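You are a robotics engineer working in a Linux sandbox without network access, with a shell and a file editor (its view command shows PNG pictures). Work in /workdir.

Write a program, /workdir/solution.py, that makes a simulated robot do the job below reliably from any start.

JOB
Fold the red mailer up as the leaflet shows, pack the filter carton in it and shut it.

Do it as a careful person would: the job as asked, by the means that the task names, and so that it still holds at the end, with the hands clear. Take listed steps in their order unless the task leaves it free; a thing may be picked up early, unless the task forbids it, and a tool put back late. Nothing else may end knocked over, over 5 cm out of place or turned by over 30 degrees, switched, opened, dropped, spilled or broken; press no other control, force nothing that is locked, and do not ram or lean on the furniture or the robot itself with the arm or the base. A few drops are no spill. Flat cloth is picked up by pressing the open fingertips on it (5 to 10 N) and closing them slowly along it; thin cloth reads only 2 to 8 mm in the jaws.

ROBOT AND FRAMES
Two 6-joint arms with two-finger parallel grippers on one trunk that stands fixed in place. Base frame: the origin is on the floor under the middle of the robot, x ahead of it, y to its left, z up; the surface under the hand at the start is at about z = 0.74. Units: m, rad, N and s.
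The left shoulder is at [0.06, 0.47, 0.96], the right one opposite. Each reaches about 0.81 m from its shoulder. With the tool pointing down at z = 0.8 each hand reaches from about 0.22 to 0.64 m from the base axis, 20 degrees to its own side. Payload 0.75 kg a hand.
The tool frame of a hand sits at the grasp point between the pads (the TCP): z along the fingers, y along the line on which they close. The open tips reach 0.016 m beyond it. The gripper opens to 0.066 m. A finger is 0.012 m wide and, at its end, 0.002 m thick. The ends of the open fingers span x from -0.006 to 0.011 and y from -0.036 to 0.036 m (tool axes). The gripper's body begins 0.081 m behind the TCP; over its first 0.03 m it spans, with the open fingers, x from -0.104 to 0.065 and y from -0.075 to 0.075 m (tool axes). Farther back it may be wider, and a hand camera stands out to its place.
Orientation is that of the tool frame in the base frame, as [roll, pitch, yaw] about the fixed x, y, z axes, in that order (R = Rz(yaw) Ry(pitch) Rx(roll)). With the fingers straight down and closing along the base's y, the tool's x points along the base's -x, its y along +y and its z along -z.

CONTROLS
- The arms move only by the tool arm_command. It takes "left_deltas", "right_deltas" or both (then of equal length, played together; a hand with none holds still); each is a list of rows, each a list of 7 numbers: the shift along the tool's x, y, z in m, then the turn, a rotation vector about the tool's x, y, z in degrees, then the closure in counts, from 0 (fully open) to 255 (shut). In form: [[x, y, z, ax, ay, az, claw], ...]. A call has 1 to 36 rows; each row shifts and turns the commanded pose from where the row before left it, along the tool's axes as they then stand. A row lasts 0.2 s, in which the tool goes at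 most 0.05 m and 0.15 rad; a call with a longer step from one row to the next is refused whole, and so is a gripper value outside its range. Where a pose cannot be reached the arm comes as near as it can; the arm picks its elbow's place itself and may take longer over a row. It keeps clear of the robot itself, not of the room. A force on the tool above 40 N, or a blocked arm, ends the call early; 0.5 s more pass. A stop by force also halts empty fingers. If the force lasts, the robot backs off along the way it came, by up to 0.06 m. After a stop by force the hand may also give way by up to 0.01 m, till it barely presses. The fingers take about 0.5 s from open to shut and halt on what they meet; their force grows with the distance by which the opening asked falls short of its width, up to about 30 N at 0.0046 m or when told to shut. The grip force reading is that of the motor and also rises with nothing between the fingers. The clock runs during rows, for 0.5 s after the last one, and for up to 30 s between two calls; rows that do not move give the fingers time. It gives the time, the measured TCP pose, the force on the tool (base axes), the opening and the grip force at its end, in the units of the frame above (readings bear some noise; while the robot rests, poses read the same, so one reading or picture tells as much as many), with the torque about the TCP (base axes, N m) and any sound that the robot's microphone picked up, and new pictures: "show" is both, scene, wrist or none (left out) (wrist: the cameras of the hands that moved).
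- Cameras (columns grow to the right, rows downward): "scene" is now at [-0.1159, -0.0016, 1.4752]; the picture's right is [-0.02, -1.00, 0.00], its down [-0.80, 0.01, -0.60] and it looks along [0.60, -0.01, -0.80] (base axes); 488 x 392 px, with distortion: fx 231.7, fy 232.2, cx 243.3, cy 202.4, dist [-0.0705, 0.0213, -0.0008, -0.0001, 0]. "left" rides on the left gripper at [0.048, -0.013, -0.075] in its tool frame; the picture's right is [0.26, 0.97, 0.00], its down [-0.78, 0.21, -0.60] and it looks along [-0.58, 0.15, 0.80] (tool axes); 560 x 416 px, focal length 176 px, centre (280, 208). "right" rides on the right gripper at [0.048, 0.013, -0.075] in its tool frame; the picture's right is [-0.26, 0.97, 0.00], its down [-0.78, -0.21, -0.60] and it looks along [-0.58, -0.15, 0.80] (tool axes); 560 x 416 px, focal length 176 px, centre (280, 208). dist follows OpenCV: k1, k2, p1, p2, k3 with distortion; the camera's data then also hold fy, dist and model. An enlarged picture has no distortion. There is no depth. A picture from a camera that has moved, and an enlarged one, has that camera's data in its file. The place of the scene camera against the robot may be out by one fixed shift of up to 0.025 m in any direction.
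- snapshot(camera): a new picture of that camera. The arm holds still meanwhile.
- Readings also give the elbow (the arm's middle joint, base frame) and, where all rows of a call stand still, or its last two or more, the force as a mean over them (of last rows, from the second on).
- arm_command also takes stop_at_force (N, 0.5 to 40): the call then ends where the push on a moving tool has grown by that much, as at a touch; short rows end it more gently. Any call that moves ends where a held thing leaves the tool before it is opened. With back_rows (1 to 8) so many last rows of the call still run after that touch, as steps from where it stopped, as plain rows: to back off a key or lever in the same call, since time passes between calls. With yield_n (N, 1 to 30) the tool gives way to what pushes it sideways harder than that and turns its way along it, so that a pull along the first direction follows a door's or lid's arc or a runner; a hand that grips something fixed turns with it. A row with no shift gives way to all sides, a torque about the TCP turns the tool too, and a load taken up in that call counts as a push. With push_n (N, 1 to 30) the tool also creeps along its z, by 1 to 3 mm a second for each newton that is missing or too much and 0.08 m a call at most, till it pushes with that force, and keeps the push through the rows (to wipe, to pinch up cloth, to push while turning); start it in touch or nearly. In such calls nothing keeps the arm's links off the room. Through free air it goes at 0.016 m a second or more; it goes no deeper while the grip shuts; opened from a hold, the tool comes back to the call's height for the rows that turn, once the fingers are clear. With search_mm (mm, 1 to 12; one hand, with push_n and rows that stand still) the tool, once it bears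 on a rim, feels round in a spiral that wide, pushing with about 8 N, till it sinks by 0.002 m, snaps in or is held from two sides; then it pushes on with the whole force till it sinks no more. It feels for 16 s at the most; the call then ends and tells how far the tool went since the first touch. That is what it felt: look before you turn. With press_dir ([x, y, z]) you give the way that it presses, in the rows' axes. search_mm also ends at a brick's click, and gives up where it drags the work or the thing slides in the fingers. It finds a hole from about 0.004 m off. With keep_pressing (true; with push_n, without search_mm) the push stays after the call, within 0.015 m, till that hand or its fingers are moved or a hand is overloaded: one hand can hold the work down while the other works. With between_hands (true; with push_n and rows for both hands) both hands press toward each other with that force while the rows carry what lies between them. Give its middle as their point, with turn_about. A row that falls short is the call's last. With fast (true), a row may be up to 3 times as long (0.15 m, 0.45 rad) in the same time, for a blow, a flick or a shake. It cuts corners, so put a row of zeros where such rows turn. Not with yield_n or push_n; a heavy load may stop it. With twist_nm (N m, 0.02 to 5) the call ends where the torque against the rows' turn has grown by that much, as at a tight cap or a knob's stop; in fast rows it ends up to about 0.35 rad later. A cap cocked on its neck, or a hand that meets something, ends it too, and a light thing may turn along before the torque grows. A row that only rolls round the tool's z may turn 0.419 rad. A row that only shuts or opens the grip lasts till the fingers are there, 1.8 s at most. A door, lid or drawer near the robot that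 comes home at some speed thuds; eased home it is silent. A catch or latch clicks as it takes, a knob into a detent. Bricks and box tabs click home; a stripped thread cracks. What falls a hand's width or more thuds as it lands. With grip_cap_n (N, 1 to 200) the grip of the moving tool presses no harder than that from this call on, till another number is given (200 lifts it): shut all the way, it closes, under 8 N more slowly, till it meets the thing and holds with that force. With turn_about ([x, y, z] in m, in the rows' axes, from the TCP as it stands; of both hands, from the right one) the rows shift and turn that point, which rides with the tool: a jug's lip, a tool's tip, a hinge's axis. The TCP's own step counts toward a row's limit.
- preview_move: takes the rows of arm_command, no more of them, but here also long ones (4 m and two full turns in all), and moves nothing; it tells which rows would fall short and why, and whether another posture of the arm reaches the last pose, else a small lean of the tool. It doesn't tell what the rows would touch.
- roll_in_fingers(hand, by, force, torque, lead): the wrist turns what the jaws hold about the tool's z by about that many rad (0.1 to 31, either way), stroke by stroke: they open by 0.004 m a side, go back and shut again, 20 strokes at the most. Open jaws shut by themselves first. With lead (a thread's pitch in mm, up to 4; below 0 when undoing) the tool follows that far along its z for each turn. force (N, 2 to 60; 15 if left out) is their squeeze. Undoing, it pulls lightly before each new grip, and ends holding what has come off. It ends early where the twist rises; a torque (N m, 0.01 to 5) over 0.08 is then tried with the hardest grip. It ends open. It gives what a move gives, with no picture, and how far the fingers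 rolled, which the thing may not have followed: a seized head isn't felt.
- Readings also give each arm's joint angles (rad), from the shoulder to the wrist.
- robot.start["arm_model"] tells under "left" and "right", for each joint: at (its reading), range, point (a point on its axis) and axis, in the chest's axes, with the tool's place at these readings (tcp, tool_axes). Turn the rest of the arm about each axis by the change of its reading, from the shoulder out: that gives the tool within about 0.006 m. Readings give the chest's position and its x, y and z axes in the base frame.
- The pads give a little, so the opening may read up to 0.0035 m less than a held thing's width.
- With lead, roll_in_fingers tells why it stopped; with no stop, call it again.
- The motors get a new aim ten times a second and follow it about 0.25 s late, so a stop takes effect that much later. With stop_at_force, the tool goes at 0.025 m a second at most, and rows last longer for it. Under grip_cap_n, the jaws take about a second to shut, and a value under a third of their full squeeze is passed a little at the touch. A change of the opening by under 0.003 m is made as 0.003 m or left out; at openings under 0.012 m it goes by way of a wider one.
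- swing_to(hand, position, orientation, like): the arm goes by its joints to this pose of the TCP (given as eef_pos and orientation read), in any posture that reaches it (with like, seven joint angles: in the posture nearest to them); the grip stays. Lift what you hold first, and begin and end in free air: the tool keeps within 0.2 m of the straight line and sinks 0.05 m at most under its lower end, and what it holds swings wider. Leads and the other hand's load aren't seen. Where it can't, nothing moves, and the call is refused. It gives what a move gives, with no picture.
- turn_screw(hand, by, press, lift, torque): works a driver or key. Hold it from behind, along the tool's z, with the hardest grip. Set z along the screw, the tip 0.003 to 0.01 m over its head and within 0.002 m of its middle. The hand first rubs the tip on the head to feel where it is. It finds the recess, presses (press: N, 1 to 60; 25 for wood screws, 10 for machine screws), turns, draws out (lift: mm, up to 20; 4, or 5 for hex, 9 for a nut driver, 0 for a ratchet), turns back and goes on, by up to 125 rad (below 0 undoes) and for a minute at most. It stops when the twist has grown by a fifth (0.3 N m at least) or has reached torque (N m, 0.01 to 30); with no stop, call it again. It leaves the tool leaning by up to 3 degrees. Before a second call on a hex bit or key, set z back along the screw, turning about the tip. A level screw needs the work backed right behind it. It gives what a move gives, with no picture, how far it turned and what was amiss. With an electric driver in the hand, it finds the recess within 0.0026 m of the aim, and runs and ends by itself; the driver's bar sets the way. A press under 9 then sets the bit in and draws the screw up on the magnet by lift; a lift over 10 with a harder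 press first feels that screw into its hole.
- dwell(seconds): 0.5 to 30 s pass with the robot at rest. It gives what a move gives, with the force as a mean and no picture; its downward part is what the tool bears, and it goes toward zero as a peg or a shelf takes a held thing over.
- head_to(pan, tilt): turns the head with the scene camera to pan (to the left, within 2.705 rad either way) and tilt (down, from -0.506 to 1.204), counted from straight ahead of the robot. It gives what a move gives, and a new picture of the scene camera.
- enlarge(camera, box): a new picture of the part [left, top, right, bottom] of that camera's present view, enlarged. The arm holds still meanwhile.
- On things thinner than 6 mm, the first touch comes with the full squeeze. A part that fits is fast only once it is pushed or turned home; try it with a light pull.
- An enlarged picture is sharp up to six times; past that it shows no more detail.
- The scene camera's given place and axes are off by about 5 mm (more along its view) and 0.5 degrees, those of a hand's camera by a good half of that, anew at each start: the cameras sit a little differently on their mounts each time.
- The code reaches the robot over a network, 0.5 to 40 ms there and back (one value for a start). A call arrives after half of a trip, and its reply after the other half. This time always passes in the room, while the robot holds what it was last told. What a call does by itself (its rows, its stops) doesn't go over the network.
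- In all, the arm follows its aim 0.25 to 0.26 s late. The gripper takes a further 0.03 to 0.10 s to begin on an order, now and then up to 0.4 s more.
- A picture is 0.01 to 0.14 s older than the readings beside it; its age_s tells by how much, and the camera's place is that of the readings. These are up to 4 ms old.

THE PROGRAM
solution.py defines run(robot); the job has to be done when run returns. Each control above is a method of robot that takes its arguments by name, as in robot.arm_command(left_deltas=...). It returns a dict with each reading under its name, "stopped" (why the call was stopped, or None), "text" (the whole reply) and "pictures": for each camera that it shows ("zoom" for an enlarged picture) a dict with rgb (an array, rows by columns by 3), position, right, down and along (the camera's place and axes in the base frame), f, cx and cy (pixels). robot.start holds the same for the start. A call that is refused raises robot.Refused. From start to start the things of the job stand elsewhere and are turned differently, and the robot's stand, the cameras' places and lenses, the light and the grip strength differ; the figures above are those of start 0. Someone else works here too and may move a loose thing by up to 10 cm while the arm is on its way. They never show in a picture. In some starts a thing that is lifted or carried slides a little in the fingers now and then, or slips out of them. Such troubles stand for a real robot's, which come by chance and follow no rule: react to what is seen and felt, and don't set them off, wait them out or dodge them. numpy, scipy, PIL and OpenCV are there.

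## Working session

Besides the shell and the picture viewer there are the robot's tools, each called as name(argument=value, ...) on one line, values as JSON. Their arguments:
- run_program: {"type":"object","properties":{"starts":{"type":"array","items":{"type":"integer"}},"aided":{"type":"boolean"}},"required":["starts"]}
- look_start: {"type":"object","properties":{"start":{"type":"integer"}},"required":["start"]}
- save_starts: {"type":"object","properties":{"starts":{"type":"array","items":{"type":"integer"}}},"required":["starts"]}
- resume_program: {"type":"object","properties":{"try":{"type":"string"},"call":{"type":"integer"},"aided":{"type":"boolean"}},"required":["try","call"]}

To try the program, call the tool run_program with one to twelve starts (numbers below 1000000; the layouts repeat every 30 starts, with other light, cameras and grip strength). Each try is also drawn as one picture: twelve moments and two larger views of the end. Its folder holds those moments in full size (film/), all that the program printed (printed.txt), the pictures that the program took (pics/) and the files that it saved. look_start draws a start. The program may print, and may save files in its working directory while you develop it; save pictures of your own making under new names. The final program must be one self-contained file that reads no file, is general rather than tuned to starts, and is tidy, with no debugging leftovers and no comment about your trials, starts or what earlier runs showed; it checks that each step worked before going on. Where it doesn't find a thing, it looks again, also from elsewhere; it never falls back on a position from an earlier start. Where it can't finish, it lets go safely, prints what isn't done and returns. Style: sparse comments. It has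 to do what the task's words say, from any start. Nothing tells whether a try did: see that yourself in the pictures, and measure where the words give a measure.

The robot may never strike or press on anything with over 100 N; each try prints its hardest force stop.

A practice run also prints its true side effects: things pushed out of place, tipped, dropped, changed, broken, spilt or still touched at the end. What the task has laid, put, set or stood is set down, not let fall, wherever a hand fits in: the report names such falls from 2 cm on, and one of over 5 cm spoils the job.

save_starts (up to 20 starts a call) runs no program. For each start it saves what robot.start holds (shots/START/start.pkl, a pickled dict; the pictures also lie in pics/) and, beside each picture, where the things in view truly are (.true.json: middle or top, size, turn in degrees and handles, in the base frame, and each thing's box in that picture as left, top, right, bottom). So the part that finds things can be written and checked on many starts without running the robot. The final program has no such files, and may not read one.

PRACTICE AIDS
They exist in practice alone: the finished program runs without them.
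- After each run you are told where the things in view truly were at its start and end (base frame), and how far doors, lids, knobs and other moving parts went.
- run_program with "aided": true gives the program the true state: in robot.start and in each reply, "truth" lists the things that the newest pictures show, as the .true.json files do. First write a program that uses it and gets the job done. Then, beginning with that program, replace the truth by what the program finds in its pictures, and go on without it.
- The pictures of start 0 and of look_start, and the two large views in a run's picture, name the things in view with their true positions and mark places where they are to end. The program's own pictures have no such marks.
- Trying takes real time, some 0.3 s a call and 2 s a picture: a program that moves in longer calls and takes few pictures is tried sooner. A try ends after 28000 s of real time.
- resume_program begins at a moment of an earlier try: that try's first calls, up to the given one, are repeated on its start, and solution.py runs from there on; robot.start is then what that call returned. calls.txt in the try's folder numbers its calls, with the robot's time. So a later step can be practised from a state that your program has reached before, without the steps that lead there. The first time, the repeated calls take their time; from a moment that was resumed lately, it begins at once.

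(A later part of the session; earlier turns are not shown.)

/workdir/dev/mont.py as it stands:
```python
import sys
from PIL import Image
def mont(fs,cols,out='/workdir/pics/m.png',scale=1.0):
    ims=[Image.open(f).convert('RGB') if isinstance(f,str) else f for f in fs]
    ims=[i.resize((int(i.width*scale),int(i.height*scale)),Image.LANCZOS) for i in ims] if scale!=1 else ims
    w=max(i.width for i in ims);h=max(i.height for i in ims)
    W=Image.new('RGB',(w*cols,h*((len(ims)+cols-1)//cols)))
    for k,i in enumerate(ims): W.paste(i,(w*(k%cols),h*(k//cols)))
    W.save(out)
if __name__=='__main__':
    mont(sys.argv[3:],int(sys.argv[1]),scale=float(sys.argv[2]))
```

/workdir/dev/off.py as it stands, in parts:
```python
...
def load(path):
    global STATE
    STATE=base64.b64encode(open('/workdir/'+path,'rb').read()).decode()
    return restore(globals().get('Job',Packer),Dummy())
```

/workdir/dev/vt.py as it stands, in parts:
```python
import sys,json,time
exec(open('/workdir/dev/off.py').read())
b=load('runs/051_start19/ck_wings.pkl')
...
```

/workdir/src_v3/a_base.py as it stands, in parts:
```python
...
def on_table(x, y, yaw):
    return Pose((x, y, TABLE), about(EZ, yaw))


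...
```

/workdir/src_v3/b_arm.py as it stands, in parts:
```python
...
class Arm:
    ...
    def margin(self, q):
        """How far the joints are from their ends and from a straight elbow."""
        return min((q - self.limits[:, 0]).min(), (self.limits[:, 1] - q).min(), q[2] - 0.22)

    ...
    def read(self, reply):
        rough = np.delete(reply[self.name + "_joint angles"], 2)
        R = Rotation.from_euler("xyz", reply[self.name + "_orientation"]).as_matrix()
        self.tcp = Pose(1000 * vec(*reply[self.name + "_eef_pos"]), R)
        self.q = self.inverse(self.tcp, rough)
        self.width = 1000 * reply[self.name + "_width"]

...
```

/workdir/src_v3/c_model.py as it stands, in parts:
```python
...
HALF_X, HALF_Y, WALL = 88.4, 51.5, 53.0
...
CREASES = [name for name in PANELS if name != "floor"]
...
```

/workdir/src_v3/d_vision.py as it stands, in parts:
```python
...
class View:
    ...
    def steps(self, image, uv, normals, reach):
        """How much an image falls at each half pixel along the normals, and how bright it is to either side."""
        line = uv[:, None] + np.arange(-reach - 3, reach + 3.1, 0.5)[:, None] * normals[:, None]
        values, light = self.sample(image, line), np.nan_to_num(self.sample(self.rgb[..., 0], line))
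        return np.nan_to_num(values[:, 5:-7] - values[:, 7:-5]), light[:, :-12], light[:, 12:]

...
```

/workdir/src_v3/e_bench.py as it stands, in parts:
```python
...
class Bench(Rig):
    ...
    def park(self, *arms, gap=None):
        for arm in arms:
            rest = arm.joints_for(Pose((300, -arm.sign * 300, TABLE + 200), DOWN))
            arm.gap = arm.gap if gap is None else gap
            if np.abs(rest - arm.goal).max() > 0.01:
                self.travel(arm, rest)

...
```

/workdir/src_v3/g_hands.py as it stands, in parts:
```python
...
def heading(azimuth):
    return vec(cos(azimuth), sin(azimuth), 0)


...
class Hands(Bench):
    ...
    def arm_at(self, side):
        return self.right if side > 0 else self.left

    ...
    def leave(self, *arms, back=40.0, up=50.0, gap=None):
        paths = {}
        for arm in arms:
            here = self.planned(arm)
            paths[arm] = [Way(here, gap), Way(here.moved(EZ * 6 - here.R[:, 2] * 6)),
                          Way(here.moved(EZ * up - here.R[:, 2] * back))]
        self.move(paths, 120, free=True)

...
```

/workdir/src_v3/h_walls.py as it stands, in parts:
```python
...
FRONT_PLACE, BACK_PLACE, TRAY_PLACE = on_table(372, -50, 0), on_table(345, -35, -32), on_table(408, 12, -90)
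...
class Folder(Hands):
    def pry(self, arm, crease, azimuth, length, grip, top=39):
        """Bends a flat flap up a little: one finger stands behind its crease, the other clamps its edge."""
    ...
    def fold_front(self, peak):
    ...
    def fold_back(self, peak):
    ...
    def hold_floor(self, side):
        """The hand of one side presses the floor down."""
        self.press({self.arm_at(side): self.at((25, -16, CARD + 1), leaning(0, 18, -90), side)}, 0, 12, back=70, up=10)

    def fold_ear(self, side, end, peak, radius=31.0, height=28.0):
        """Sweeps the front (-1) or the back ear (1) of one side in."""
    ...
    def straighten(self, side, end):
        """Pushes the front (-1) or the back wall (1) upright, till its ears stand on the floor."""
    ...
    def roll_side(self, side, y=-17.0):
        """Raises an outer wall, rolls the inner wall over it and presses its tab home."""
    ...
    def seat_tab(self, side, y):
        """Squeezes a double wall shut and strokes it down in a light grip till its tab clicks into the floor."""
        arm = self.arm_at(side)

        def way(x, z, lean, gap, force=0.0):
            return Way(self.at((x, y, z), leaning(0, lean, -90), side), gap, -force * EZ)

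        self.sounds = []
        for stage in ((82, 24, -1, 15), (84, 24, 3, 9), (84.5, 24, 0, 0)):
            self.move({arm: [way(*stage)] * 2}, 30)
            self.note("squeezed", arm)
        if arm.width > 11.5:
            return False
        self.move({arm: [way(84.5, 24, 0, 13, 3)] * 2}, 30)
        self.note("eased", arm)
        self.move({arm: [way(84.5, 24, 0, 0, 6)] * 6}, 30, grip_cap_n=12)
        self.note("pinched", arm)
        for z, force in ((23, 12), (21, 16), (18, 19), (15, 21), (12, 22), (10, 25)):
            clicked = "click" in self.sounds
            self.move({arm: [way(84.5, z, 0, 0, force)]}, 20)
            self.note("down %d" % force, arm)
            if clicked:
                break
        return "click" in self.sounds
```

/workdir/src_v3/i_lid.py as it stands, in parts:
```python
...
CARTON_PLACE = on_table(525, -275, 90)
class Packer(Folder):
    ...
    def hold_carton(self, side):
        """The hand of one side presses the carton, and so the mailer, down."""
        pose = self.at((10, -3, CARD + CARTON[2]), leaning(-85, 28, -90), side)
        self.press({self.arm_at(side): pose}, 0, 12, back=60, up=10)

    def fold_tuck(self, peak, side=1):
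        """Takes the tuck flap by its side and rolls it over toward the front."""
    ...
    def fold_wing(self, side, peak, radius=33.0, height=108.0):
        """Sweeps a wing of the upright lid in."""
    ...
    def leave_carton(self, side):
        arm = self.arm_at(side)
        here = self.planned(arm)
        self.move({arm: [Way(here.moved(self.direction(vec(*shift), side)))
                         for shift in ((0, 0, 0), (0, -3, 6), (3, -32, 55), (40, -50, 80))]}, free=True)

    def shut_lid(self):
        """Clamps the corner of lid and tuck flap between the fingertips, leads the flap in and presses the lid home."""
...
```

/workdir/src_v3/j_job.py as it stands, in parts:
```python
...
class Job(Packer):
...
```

resume_program(try="054_start0", call=259, aided=true)

```text
start 0: the program ran to its end; ended at 632 s after 14 calls; force stops 0; side effects: parcel front is still touched; picture: runs/055_start0/film.png
truly, at the start (base frame, m): red mailer middle [0.32, -0.027, 0.741], turned -107.0 degrees; filter carton middle [0.503, -0.26, 0.754], turned -161.0 degrees; red mailer inside top [0.323, -0.028, 0.743], turned -107.0 degrees; red mailer left outer wall middle [0.353, 0.083, 0.741], turned to -0.0 degrees (shut 90.0, open 0.0); red mailer left wall top middle [0.362, 0.112, 0.741], turned to -0.0 degrees (shut 90.0, open 0.0); red mailer left inner wall middle [0.37, 0.14, 0.741], turned to -0.0 degrees (shut 90.0, open 0.0); red mailer left front ear middle [0.278, 0.098, 0.741], turned to -0.0 degrees (shut 90.0, open 0.0); red mailer left back ear middle [0.424, 0.053, 0.741], turned to 0.0 degrees (shut 90.0, open 0.0); red mailer front wall middle [0.245, -0.004, 0.741], turned to 0.0 degrees (shut 90.0, open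 0.0); red mailer back wall middle [0.394, -0.05, 0.741], turned to -0.0 degrees (shut 90.0, open 0.0); red mailer right lid wing middle [0.44, -0.164, 0.741], turned to 0.0 degrees (shut 90.0, open 0.0); red mailer left lid wing middle [0.496, 0.02, 0.741], turned to 0.0 degrees (shut 90.0, open 0.0); red mailer right back ear middle [0.361, -0.152, 0.741], turned to 0.0 degrees (shut 90.0, open 0.0); red mailer right inner wall middle [0.269, -0.193, 0.741], turned to -0.0 degrees (shut 90.0, open 0.0); red mailer right wall top middle [0.277, -0.165, 0.741], turned to -0.0 degrees (shut 90.0, open 0.0); red mailer lid middle [0.467, -0.072, 0.741], turned to -0.0 degrees (shut 90.0, open 0.0)
truly, at the end (base frame, m): red mailer middle [0.398, 0.017, 0.75], turned -90.0 degrees; filter carton middle [0.512, -0.273, 0.754], turned -90.0 degrees; red mailer inside top [0.402, 0.017, 0.752], turned -90.0 degrees; red mailer right inner wall middle [0.398, -0.157, 0.762], turned to 0.0 degrees (shut 90.0, open 0.0); red mailer left front ear middle [0.369, 0.103, 0.771], turned to 89.4 degrees (shut 90.0, open 0.0); red mailer front wall middle [0.346, 0.018, 0.777], turned to 89.2 degrees (shut 90.0, open 0.0); red mailer left inner wall middle [0.398, 0.1, 0.773], turned to 95.7 degrees (shut 90.0, open 0.0); red mailer left wall top middle [0.398, 0.105, 0.798], turned to 83.5 degrees (shut 90.0, open 0.0); red mailer left outer wall middle [0.398, 0.107, 0.771], turned to 89.5 degrees (shut 90.0, open 0.0); red mailer right wall top middle [0.398, -0.128, 0.76], turned to 0.7 degrees (shut 90.0, open 0.0); red mailer left back ear middle [0.428, 0.103, 0.77], turned to 89.4 degrees (shut 90.0, open 0.0); red mailer right outer wall middle [0.398, -0.098, 0.758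], turned to 0.2 degrees (shut 90.0, open 0.0); red mailer back wall middle [0.451, 0.019, 0.776], turned to 88.4 degrees (shut 90.0, open 0.0); red mailer left lid wing middle [0.451, 0.119, 0.847], turned to 3.2 degrees (shut 90.0, open 0.0); red mailer right front ear middle [0.369, -0.068, 0.781], turned to 85.5 degrees (shut 90.0, open 0.0); red mailer lid middle [0.453, 0.023, 0.852], turned to 0.9 degrees (shut 90.0, open 0.0)
truly, parts that move: red mailer left outer wall turns from 90 (shut) to 0 (open) degrees: -0 at the start, -0 to 90.2 on the way, 89.5 at the end; red mailer left wall top turns from 90 (shut) to 0 (open) degrees: -0 at the start, -0 to 94.6 on the way, 83.5 at the end; red mailer left inner wall turns from 90 (shut) to 0 (open) degrees: -0 at the start, -0 to 108 on the way, 95.7 at the end; red mailer left front ear turns from 90 (shut) to 0 (open) degrees: -0 at the start, -13.8 to 147.9 on the way, 89.4 at the end; red mailer left back ear turns from 90 (shut) to 0 (open) degrees: 0 at the start, -15 to 148.9 on the way, 89.4 at the end; red mailer front wall turns from 90 (shut) to 0 (open) degrees: 0 at the start, 0 to 141.3 on the way, 89.2 at the end; red mailer back wall turns from 90 (shut) to 0 (open) degrees: -0 at the start, -0.1 to 143.3 on the way, 88.4 at the end; red mailer right lid wing turns from 90 (shut) to 0 (open) degrees: 0 at the start, 0 to 0.7 on the way, 0.5 at the end
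```

```bash
cd /workdir && cut -c1-200 runs/055_start0/log.txt; ls runs/055_start0/pics | grep png; python3 dev/mont.py 2 1.0 $(ls runs/055_start0/pics/*.png | tail -4)
```

```text
[263] gripped l [-46.9 -52.9  32. ] err[ 3.1 -0.8  0.7] rot[ 0.1 -0.3 -0.2] F[-4.5 -3.5  0.3] w2.0 | d[ 0.1 -1.4] 0 z2 t0 Linner=96
[264] lifted l [-50.8 -51.9  36.5] err[ 1.4  0.2 -0.5] rot[0.3 0.2 0. ] F[ 4.5  3.6 -3.1] w2.0 | d[-1.9 -0.4] 0 z9 t3 front=89
[265] tipped | box [399.  16. 749.] -90.0 3  front=89 back=88 tuck=15 Lfear=89 Lbear=89 Louter=90 Ltop=84 Linner=96 Lwing=3 Rfear=86 Rbear=85
[267] reached r [216.9 -17.8   4.4] err[ 0.9 -0.8 -2.6] rot[-0.1 -0.4  0. ] F[ 8.5 -7.8 11.9] w0.0 | d[-2.9 -1.4] 0 z10 t4 
[ 0.4  0.6  2.1  1.3  0.7 -2.5] [-7.8, -8.5, 11.9] [-0.11, 0.13, 0.05]
[269] slid r [213.6 -14.9   4.3] err[ 4.6  2.1 -2.7] rot[-0.3 -0.3 -0.5] F[ 7.1 -6.7  5.8] w0.0 | d[-2.9 -1.4] 0 z10 t4 
[ 0.4  0.6  2.1  1.3  0.7 -2.5] [-6.7, -7.1, 5.8] [0.09, -0.09, -0.07]
[270] slid r [208.8 -13.    4.4] err[ 5.8  4.  -2.6] rot[-0.3 -0.2 -0.9] F[13.  -7.5 14.4] w0.0 | d[-2.9 -1.4] 0 z10 t4 
[ 0.4  0.6  2.1  1.3  0.6 -2.5] [-7.4, -13.0, 14.4] [-0.12, 0.09, 0.07]
[271] slid r [203.3 -12.    4.3] err[ 7.3  5.  -2.7] rot[-0.3 -0.2 -1.2] F[20.4 -5.6 20.3] w0.0 | d[-2.9 -1.4] 0 z10 t4 
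[ 0.4  0.6  2.1  1.3  0.6 -2.4] [-5.5, -20.4, 20.3] [-0.63, 0.05, -0.04]
[273] under | box [398.  17. 750.] -90.0 4  front=89 back=88 tuck=15? Lfear=89 Lbear=89 Louter=90 Ltop=84 Linner=96 Lwing=3 Rfear=86 Rbear=85?
done: calls 273 real 32
304_zoom.png
306_zoom.png
310_zoom.png
313_right.png
317_right.png
318_zoom.png
```

View /workdir/pics/m.png

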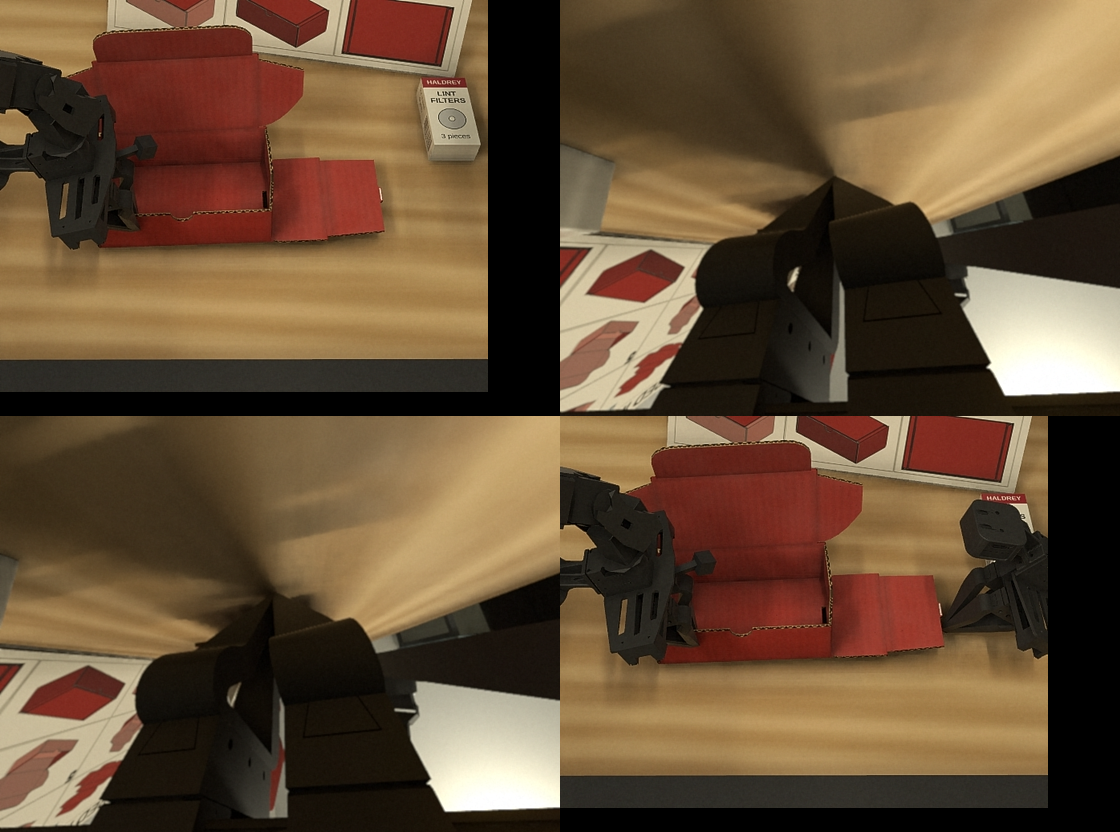

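```bash
cd /workdir && for s in 3 4 7 12 18 23 25; do awk '/stage 6/{f=1} /stage 7/{f=0} f' runs/054_start$s/log.txt | grep "pinched\|down [0-9]\|click\|squeezed" | sed 's/^\[[0-9]*\] //; s/ [lr] \[[^]]*\] err\[[^]]*\] rot\[[^]]*\] F\[[^]]*\]//; s/| d\[[^]]*\] [-0-9]* z[0-9] t[0-9]//; s/KEY [0-9]* heard//; s/squeezed/sq/; s/[LR]inner=[0-9]*//; s/front=[0-9]*//; s/back=[0-9]*//; s/[LR]outer=[0-9]*//' | tr '\n' ';' | tr -s ' '; echo; done; cat dev/off.py
```

```text
sq w15.4 Ltop=77 ;sq w10.1 Ltop=70 -0;sq w8.4 Ltop=72;pinched w8.6 Ltop=75;down 12 w8.6 ; click;down 16 w8.9 Ltop=81 ;down 19 w9.1 Ltop=82 ;sq w14.9 Rtop=75 ; click;sq w8.4 Rtop=83 ;sq w8.4 ;pinched w8.6 Rtop=84;down 12 w8.9 ;
sq w13.7 Ltop=73 ;sq w8.7 Ltop=78 ; click;sq w8.4 Ltop=81 ;pinched w8.7 ;down 12 w8.7 ;sq w15.6 Rtop=71 ; click;sq w12.2 Rtop=81 ;sq w8.4 Rtop=84 ;pinched w8.7 ;down 12 w9.1 ;
sq w15.5 Ltop=71 ;sq w10.0 ;sq w8.3 Ltop=74 ;pinched w8.7 Ltop=76; click;down 12 w8.8 Ltop=80 ;down 16 w8.8 Ltop=83 ;sq w15.1 Rtop=72 ;sq w11.2 Rtop=71 ;sq w8.2 ;pinched w8.3 ;down 12 w8.3 ;down 16 w8.3 ;down 19 w8.5 Rtop=79 ; click;down 21 w8.5 Rtop=81 ;down 22 w8.5 Rtop=82 ;
sq w13.6 Ltop=74 ;sq w9.0 Ltop=72 ;sq w8.1 Ltop=74 ;pinched w8.4 Ltop=75;down 12 w8.4 ;down 16 w8.4 Ltop=78 ; click;down 19 w8.7 Ltop=81 ;down 21 w8.7 Ltop=84 ;sq w15.4 Rtop=75 ;sq w9.6 Rtop=78 ; click;sq w8.4 Rtop=81 ;pinched w8.7 ;down 12 w8.7 ;
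sq w15.2 Ltop=77 ;sq w9.3 Ltop=72 ;sq w8.1 Ltop=75 ;pinched w8.7 Ltop=76;down 12 w8.7 ;down 16 w8.7 Ltop=77 ; click;down 19 w9.0 Ltop=83 ;down 21 w9.0 Ltop=84 ;sq w16.1 Rtop=77 ;sq w9.6 Rtop=79 ; click;sq w8.4 Rtop=82 ;pinched w8.7 ;down 12 w8.7 ;
sq w16.0 Ltop=80 ;sq w8.2 Ltop=68 ;sq w8.2 Ltop=69;pinched w8.7 Ltop=70 ;down 12 w8.7 Ltop=72 ; click;down 16 w8.8 Ltop=80 ;down 19 w9.4 Ltop=83 ;sq w14.6 Rtop=74 ; click;sq w9.4 Rtop=82;sq w8.3 Rtop=84 ;pinched w8.8 ;down 12 w8.8 ;
sq w15.2 Ltop=73 ;sq w9.9 Ltop=70 ;sq w8.6 Ltop=77 ;pinched w8.9 Ltop=79;down 12 w8.9 ; click;down 16 w8.9 Ltop=80 ;down 19 w9.2 Ltop=83 ;sq w17.2 Rtop=80 ;sq w9.2 Rtop=73 ;sq w8.3 Rtop=74 ;pinched w8.6 Rtop=79;down 12 w8.6 ; click;down 16 w9.2 Rtop=81 ;down 19 w8.9 ;
import sys,glob,pickle,zlib,base64,os
src=''.join(open(f).read() for f in sorted(glob.glob('/workdir/src/*.py')))
os.chdir('/tmp')
exec(src); exec(open('/workdir/dev/devlib.py').read()); exec(open('/workdir/dev/xlib.py').read())
class Dummy:
    start={}; Refused=Exception
def load(path):
    global STATE
    STATE=base64.b64encode(open('/workdir/'+path,'rb').read()).decode()
    return restore(globals().get('Job',Packer),Dummy())
```

```bash
cd /workdir && cat > dev/reach.py <<'E'
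import sys, inspect
exec(open('/workdir/dev/off.py').read())
DRY=True; log=lambda *a: None; checkpoint=lambda *a,**k: None
rng=np.random.default_rng(0)
worst={}
def play(self,steps,free,lead=False,**o):
    who=[f.function for f in inspect.stack(0)[2:6] if f.function not in ('move','swing','travel','reach','press')][0]
    for a,p in steps.items():
        for q,g,push in p:
            ms=np.r_[q-a.limits[:,0],a.limits[:,1]-q,q[2]-0.22,abs(q[4])-0.1]
            key=(CUR[0],who,a.name[0]); k=ms.argmin()
            if ms[k]<worst.get(key,(9,))[0]: worst[key]=(ms[k],(['lo%d'%i for i in range(1,7)]+['hi%d'%i for i in range(1,7)]+['straight','sing'])[k],CUR[1])
        a.goal=a.q=p[-1][0]; a.gap=p[-1][1]; a.push=p[-1][2]; a.width=WIDTH[0]
    self.sounds=['click']
Job.play=play; Job.take=lambda s,r:r; Job.watch_mailer=Job.watch_carton=lambda s:None; Job.chain_is_up=lambda *a:True
Job.travel=lambda s,arm,goal,**o: play(s,{arm:[(goal,arm.gap,np.zeros(3))]},True) if False else (lambda: play(s,{arm:[(goal,arm.gap,np.zeros(3))]},True))()
CUR=[None,None]; WIDTH=[9.0]
def st(**k):
    a=dict.fromkeys(CREASES,0.0)
    for n,v in k.items():
        if n in a: a[n]=v
        else:
            for s in (-1,1): a[n.replace('_',' '),s]=v
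    return a
walls=dict(front=85,back=82,tuck=15); ears=dict(front=72,back=68,tuck=15,front_ear=85,back_ear=85)
tray=dict(front=89,back=89,tuck=15,front_ear=89,back_ear=89,outer=90,top=82,inner=97)
def pack(b): WIDTH[0]=49; b.carton=CARTON_PLACE; b.pack(); WIDTH[0]=9
ACT={
 'pryF':(FRONT_PLACE,12,st(),lambda b:(b.pry(b.right,(-45,-HALF_Y),-90,WALL,19),b.fold_front(140))),
 'pryT':(FRONT_PLACE,12,st(front=85),lambda b:b.pry(b.left,(-20,204.3),90,46.5,18)),
 'back':(BACK_PLACE,12,st(front=85,tuck=15),lambda b:b.fold_back(147)),
 'ears':(TRAY_PLACE,12,st(**walls),lambda b:[(b.hold_floor(-s),b.fold_ear(s,-1,142),b.fold_ear(s,1,142),b.leave(b.arm_at(-s),back=80,up=10)) for s in (1,-1)]),
 'square':(TRAY_PLACE,12,st(**ears),lambda b:(b.hold_floor(1),b.straighten(-1,1),b.straighten(-1,-1))),
 'sides':(TRAY_PLACE,12,st(**{**ears,'front':86,'back':84}),lambda b:(b.roll_side(-1),b.roll_side(1))),
 'pack':(TRAY_PLACE,20,st(**tray),pack),
 'flaps':(TRAY_PLACE,24,st(**tray),lambda b:[(b.hold_carton(-s),b.fold_tuck(112,s),b.fold_wing(s,142),b.leave_carton(-s)) for s in (1,-1)]),
 'lid':(TRAY_PLACE,30,st(**{**tray,'tuck':56,'wing':88}),lambda b:b.shut_lid()),
}
names=sys.argv[1:] or ACT
for s in (0,2,5,13,18,25):
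    b=load(f'runs/054_start{s}/ck_0.pkl'); b.robot.__dict__['dwell']=lambda **k:None
    for name in names:
        place,w,angles,f=ACT[name]
        for k in range(4):
            d=w*heading(rng.uniform(0,90)+90*k); yaw=rng.choice([-1,1])*w/2.4
            b.mailer=on_table(*(place.p+d)[:2],place.yaw+yaw); b.angles=dict(angles); CUR[:]=name,(s,np.round(d[:2]),round(yaw))
            b.park(*b.arms); f(b)
for k,v in worst.items():
    if v[0]<0.25: print(k,'%.2f'%v[0],*v[1:])
E
time python3 dev/reach.py
```

```text
('pryF', 'pry', 'r') 0.13 hi2 (13, array([9., 8.]), -5)
('pryF', 'fold_front', 'l') 0.25 sing (25, array([-3., 12.]), 5)
('pryF', 'leave', 'l') 0.25 sing (25, array([-3., 12.]), 5)
('pryT', 'pry', 'l') 0.21 hi2 (2, array([10., -6.]), -5)
('back', '<lambda>', 'r') 0.17 hi2 (2, array([11.,  4.]), 5)
('back', 'fold_back', 'r') 0.07 hi2 (2, array([11.,  4.]), 5)
('back', 'fold_back', 'l') -0.00 hi2 (5, array([  4., -11.]), -5)
('back', 'set_crease', 'l') -0.02 hi2 (5, array([  4., -11.]), -5)
('back', 'leave', 'l') -0.02 hi2 (5, array([  4., -11.]), -5)
('back', 'leave', 'r') 0.07 hi2 (2, array([11.,  4.]), 5)
('ears', '<lambda>', 'l') 0.22 hi6 (2, array([9., 8.]), -5)
('ears', '<lambda>', 'r') 0.23 hi6 (18, array([-4., 11.]), 5)
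('ears', 'fold_ear', 'r') 0.23 hi6 (18, array([-4., 11.]), 5)
('ears', 'fold_ear', 'l') 0.22 hi6 (2, array([9., 8.]), -5)
('square', '<lambda>', 'l') -0.01 hi6 (2, array([-9., -8.]), -5)
('square', 'straighten', 'l') -0.02 hi6 (2, array([-9., -8.]), -5)
('square', 'leave', 'l') -0.03 hi6 (2, array([-9., -8.]), -5)
('sides', 'roll_side', 'l') 0.16 lo6 (18, array([-1., 12.]), 5)
('pack', 'pack', 'r') 0.14 hi2 (25, array([13., 15.]), -8)
('pack', 'put_carton', 'r') 0.02 hi2 (25, array([13., 15.]), -8)
('flaps', '<lambda>', 'r') 0.16 hi6 (13, array([15., 19.]), 10)
('flaps', '<lambda>', 'l') 0.12 hi6 (2, array([  9., -22.]), -10)
('flaps', 'fold_wing', 'r') 0.16 hi6 (13, array([15., 19.]), 10)
('flaps', 'set_crease', 'r') 0.19 hi4 (25, array([-19.,  14.]), -10)
('flaps', 'fold_wing', 'l') 0.12 hi6 (2, array([  9., -22.]), -10)
('flaps', 'set_crease', 'l') 0.16 hi6 (2, array([  9., -22.]), -10)
('lid', '<lambda>', 'r') -0.03 straight (18, array([25., 16.]), 12)
('lid', 'shut_lid', 'r') -0.03 straight (18, array([25., 16.]), 12)
('lid', 'leave', 'r') -0.03 straight (2, array([ 9., 29.]), -12)
real	0m9.330s
user	0m9.354s
sys	0m0.096s
```

```bash
cd /workdir && for s in 0 2 3 4 5 7 9 12 13 18 23 25; do grep "\] pressed\|\] clamped\|\] pried\|STOPPED.*force" runs/054_start$s/log.txt | awk '{ if ($2=="pressed") printf "\n'$s' %s ", $3; if ($1=="STOPPED") printf "STOP"; else { match($0,/F\[[^]]*\]/); f=substr($0,RSTART+2,RLENGTH-3); n=split(f,a," "); match($0,/ w[0-9.]*/); w=substr($0,RSTART+2,RLENGTH-2); g=""; if (match($0,/(front|tuck)=[0-9]*/)) {g=substr($0,RSTART,RLENGTH); sub(/.*=/,"",g)}; printf "w%s F%.0f/%.0f a%s; ", w, a[2], a[3], g } }'; done; echo; grep -H -A2 steered runs/054_start*/log.txt | grep SEEN | sed 's/.*start\([0-9]*\).*SEEN \(\[[^]]*\] [-0-9]*\).*/\1\2/' | tr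 -s ' ' | tr '\n' ' '
```

```text
0 r w61.6 F-6/19 a; w59.0 F-5/23 a; w55.0 F-3/18 a3; w51.0 F-4/17 a5; w50.8 F-6/19 a10; w50.6 F-9/19 a21; w50.2 F-10/20 a37; 
0 l w55.2 F4/18 a; w53.5 F6/22 a; w46.4 F3/18 a3; w43.8 F6/18 a6; w43.8 F8/18 a11; w43.6 F10/20 a22; w43.6 F12/23 a38; STOP
2 r w61.6 F-7/18 a; w57.4 F-6/21 a; STOP
2 r w61.9 F-4/16 a; w57.3 F-7/20 a1; w50.9 F-2/14 a2; w50.0 F-2/14 a5; w50.0 F-4/15 a11; w49.9 F-7/17 a21; w49.8 F-11/19 a37; 
2 l w54.9 F6/18 a; w53.8 F5/20 a; w47.1 F3/18 a3; w43.9 F3/16 a6; w43.8 F5/16 a11; w43.8 F8/18 a22; w43.7 F9/20 a37; 
3 r w61.4 F-1/17 a; w59.3 F-5/19 a; w50.9 F0/14 a3; w50.9 F-1/12 a5; w50.2 F-4/16 a11; w50.2 F-7/16 a21; w50.2 F-8/20 a37; 
3 l w55.9 F1/15 a; w54.5 F1/18 a; w49.0 F2/18 a3; w43.7 F4/15 a6; w43.7 F4/15 a11; w43.7 F5/16 a22; w43.7 F10/19 a38; 
4 r w61.9 F-6/18 a; w57.8 F-5/21 a; w50.5 F-3/17 a3; w50.5 F-3/15 a5; w50.2 F-5/17 a10; w50.2 F-7/16 a21; w50.2 F-10/20 a38; 
4 l w55.5 F6/19 a; w52.4 F6/20 a; w49.8 F2/17 a3; w46.4 F3/15 a6; w44.1 F5/16 a11; w44.1 F8/18 a22; w44.1 F11/21 a38; 
5 r w61.6 F-7/18 a; w58.5 F-7/20 a; w50.3 F-3/18 a2; w50.3 F-2/14 a4; w49.9 F-3/16 a10; w49.9 F-7/18 a20; w49.9 F-11/19 a37; 
5 l w55.8 F3/15 a; w53.8 F4/20 a; w48.4 F2/19 a3; w44.1 F5/17 a6; w44.1 F4/16 a11; w43.7 F7/18 a22; w43.7 F10/20 a38; 
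7 r w62.2 F-2/14 a; w56.6 F-4/18 a1; w49.6 F1/14 a3; w49.6 F-1/14 a6; w49.6 F-4/16 a11; w49.5 F-7/18 a22; w49.5 F-8/17 a38; 
7 l w55.8 F6/17 a; w52.5 F5/19 a; w51.0 F2/15 a3; w45.9 F4/17 a6; w44.2 F5/16 a11; w44.0 F5/17 a22; w44.0 F7/18 a37; 
9 r w61.9 F-6/16 a; w57.7 F-4/21 a; w50.4 F-2/16 a2; w50.1 F-1/14 a4; w50.1 F-3/16 a10; w50.1 F-6/17 a20; w50.1 F-10/18 a36; 
9 l w54.9 F4/17 a; w53.5 F5/22 a; w49.0 F2/17 a3; w44.2 F4/16 a6; w44.0 F5/16 a11; w44.0 F6/16 a22; w44.0 F8/18 a38; STOP
12 r w61.5 F-2/16 a; w57.4 F-3/24 a; w50.2 F-1/15 a2; w50.2 F-2/16 a5; w49.9 F-3/14 a10; w49.9 F-5/17 a21; w49.9 F-8/19 a37; 
12 l w55.7 F2/18 a; w53.4 F5/20 a; w46.7 F4/18 a4; w45.2 F2/18 a6; w44.7 F5/17 a11; w44.1 F6/18 a22; w43.8 F9/19 a38; 
13 r w61.0 F-5/18 a; w57.1 F-6/20 a; STOP
13 r w61.9 F-5/17 a; w55.1 F-7/20 a1; w44.0 F-8/19 a4; w44.0 F-7/20 a6; w44.0 F-8/20 a11; w44.0 F-13/22 a22; w43.9 F-14/24 a38; 
13 l w55.1 F3/15 a; w52.9 F3/18 a; w43.5 F4/15 a4; w42.3 F3/15 a6; w42.3 F5/14 a11; w42.2 F7/17 a22; w42.2 F10/18 a38; 
18 r w61.7 F-7/20 a; w58.6 F-8/22 a; w49.9 F-3/22 a3; w49.9 F-4/16 a5; w49.6 F-6/18 a10; w49.6 F-7/19 a21; w49.6 F-13/22 a37; 
18 l w55.8 F6/18 a; w53.6 F5/24 a; w47.7 F3/15 a3; w45.0 F4/17 a6; w45.0 F5/16 a11; w44.0 F7/17 a22; w44.0 F11/20 a38; 
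23 r w62.2 F-3/16 a; w59.7 F-3/20 a; w53.9 F-0/17 a3; w48.3 F-3/15 a6; w47.6 F-4/16 a11; w47.4 F-7/19 a22; w47.4 F-10/21 a37; 
23 l w55.1 F9/20 a; w51.5 F9/22 a; w50.3 F2/16 a2; w46.6 F4/16 a6; w44.9 F6/16 a11; w44.5 F7/18 a22; w44.0 F12/20 a38; 
25 r w61.7 F-3/16 a; w57.4 F-5/21 a; w42.2 F-8/19 a3; w41.9 F-8/20 a6; w41.9 F-9/19 a11; w41.9 F-11/21 a21; w41.6 F-13/23 a37; 
25 l w55.4 F4/17 a; w54.5 F4/22 a; w46.9 F5/20 a4; w43.9 F4/17 a6; w43.9 F5/17 a11; w43.9 F7/17 a22; w43.6 F10/22 a38; 
0[346.5 -34.4] -32 0[406.9 10.1] -90 12[347.2 -37.3] -32 12[407.2 11.2] -90 13[346.9 -37.4] -32 13[406.5 11.8] -89 18[363.9 -48.7] -32 18[355.9 -42.7] -32 18[342.4 -35.6] -32 18[406.2 13.7] -90 2[346.7 -34.9] -31 2[405.7 12.2] -90 23[362.1 -48.3] -32 23[345. -36.7] -32 23[409.1 10.9] -90 25[345. -36.3] -32 25[407.2 13.1] -90 3[356.9 -44.8] -32 3[347.6 -40.3] -32 3[405.2 12.7] -90 4[347.2 -38.6] -32 4[407.1 9.5] -90 5[355.5 -40.5] -32 5[408.8 11.2] -90 7[346.7 -37.1] -32 7[407.4 12.8] -90 9[346.8 -38.9] -32 9[407. 9.6] -90 
```

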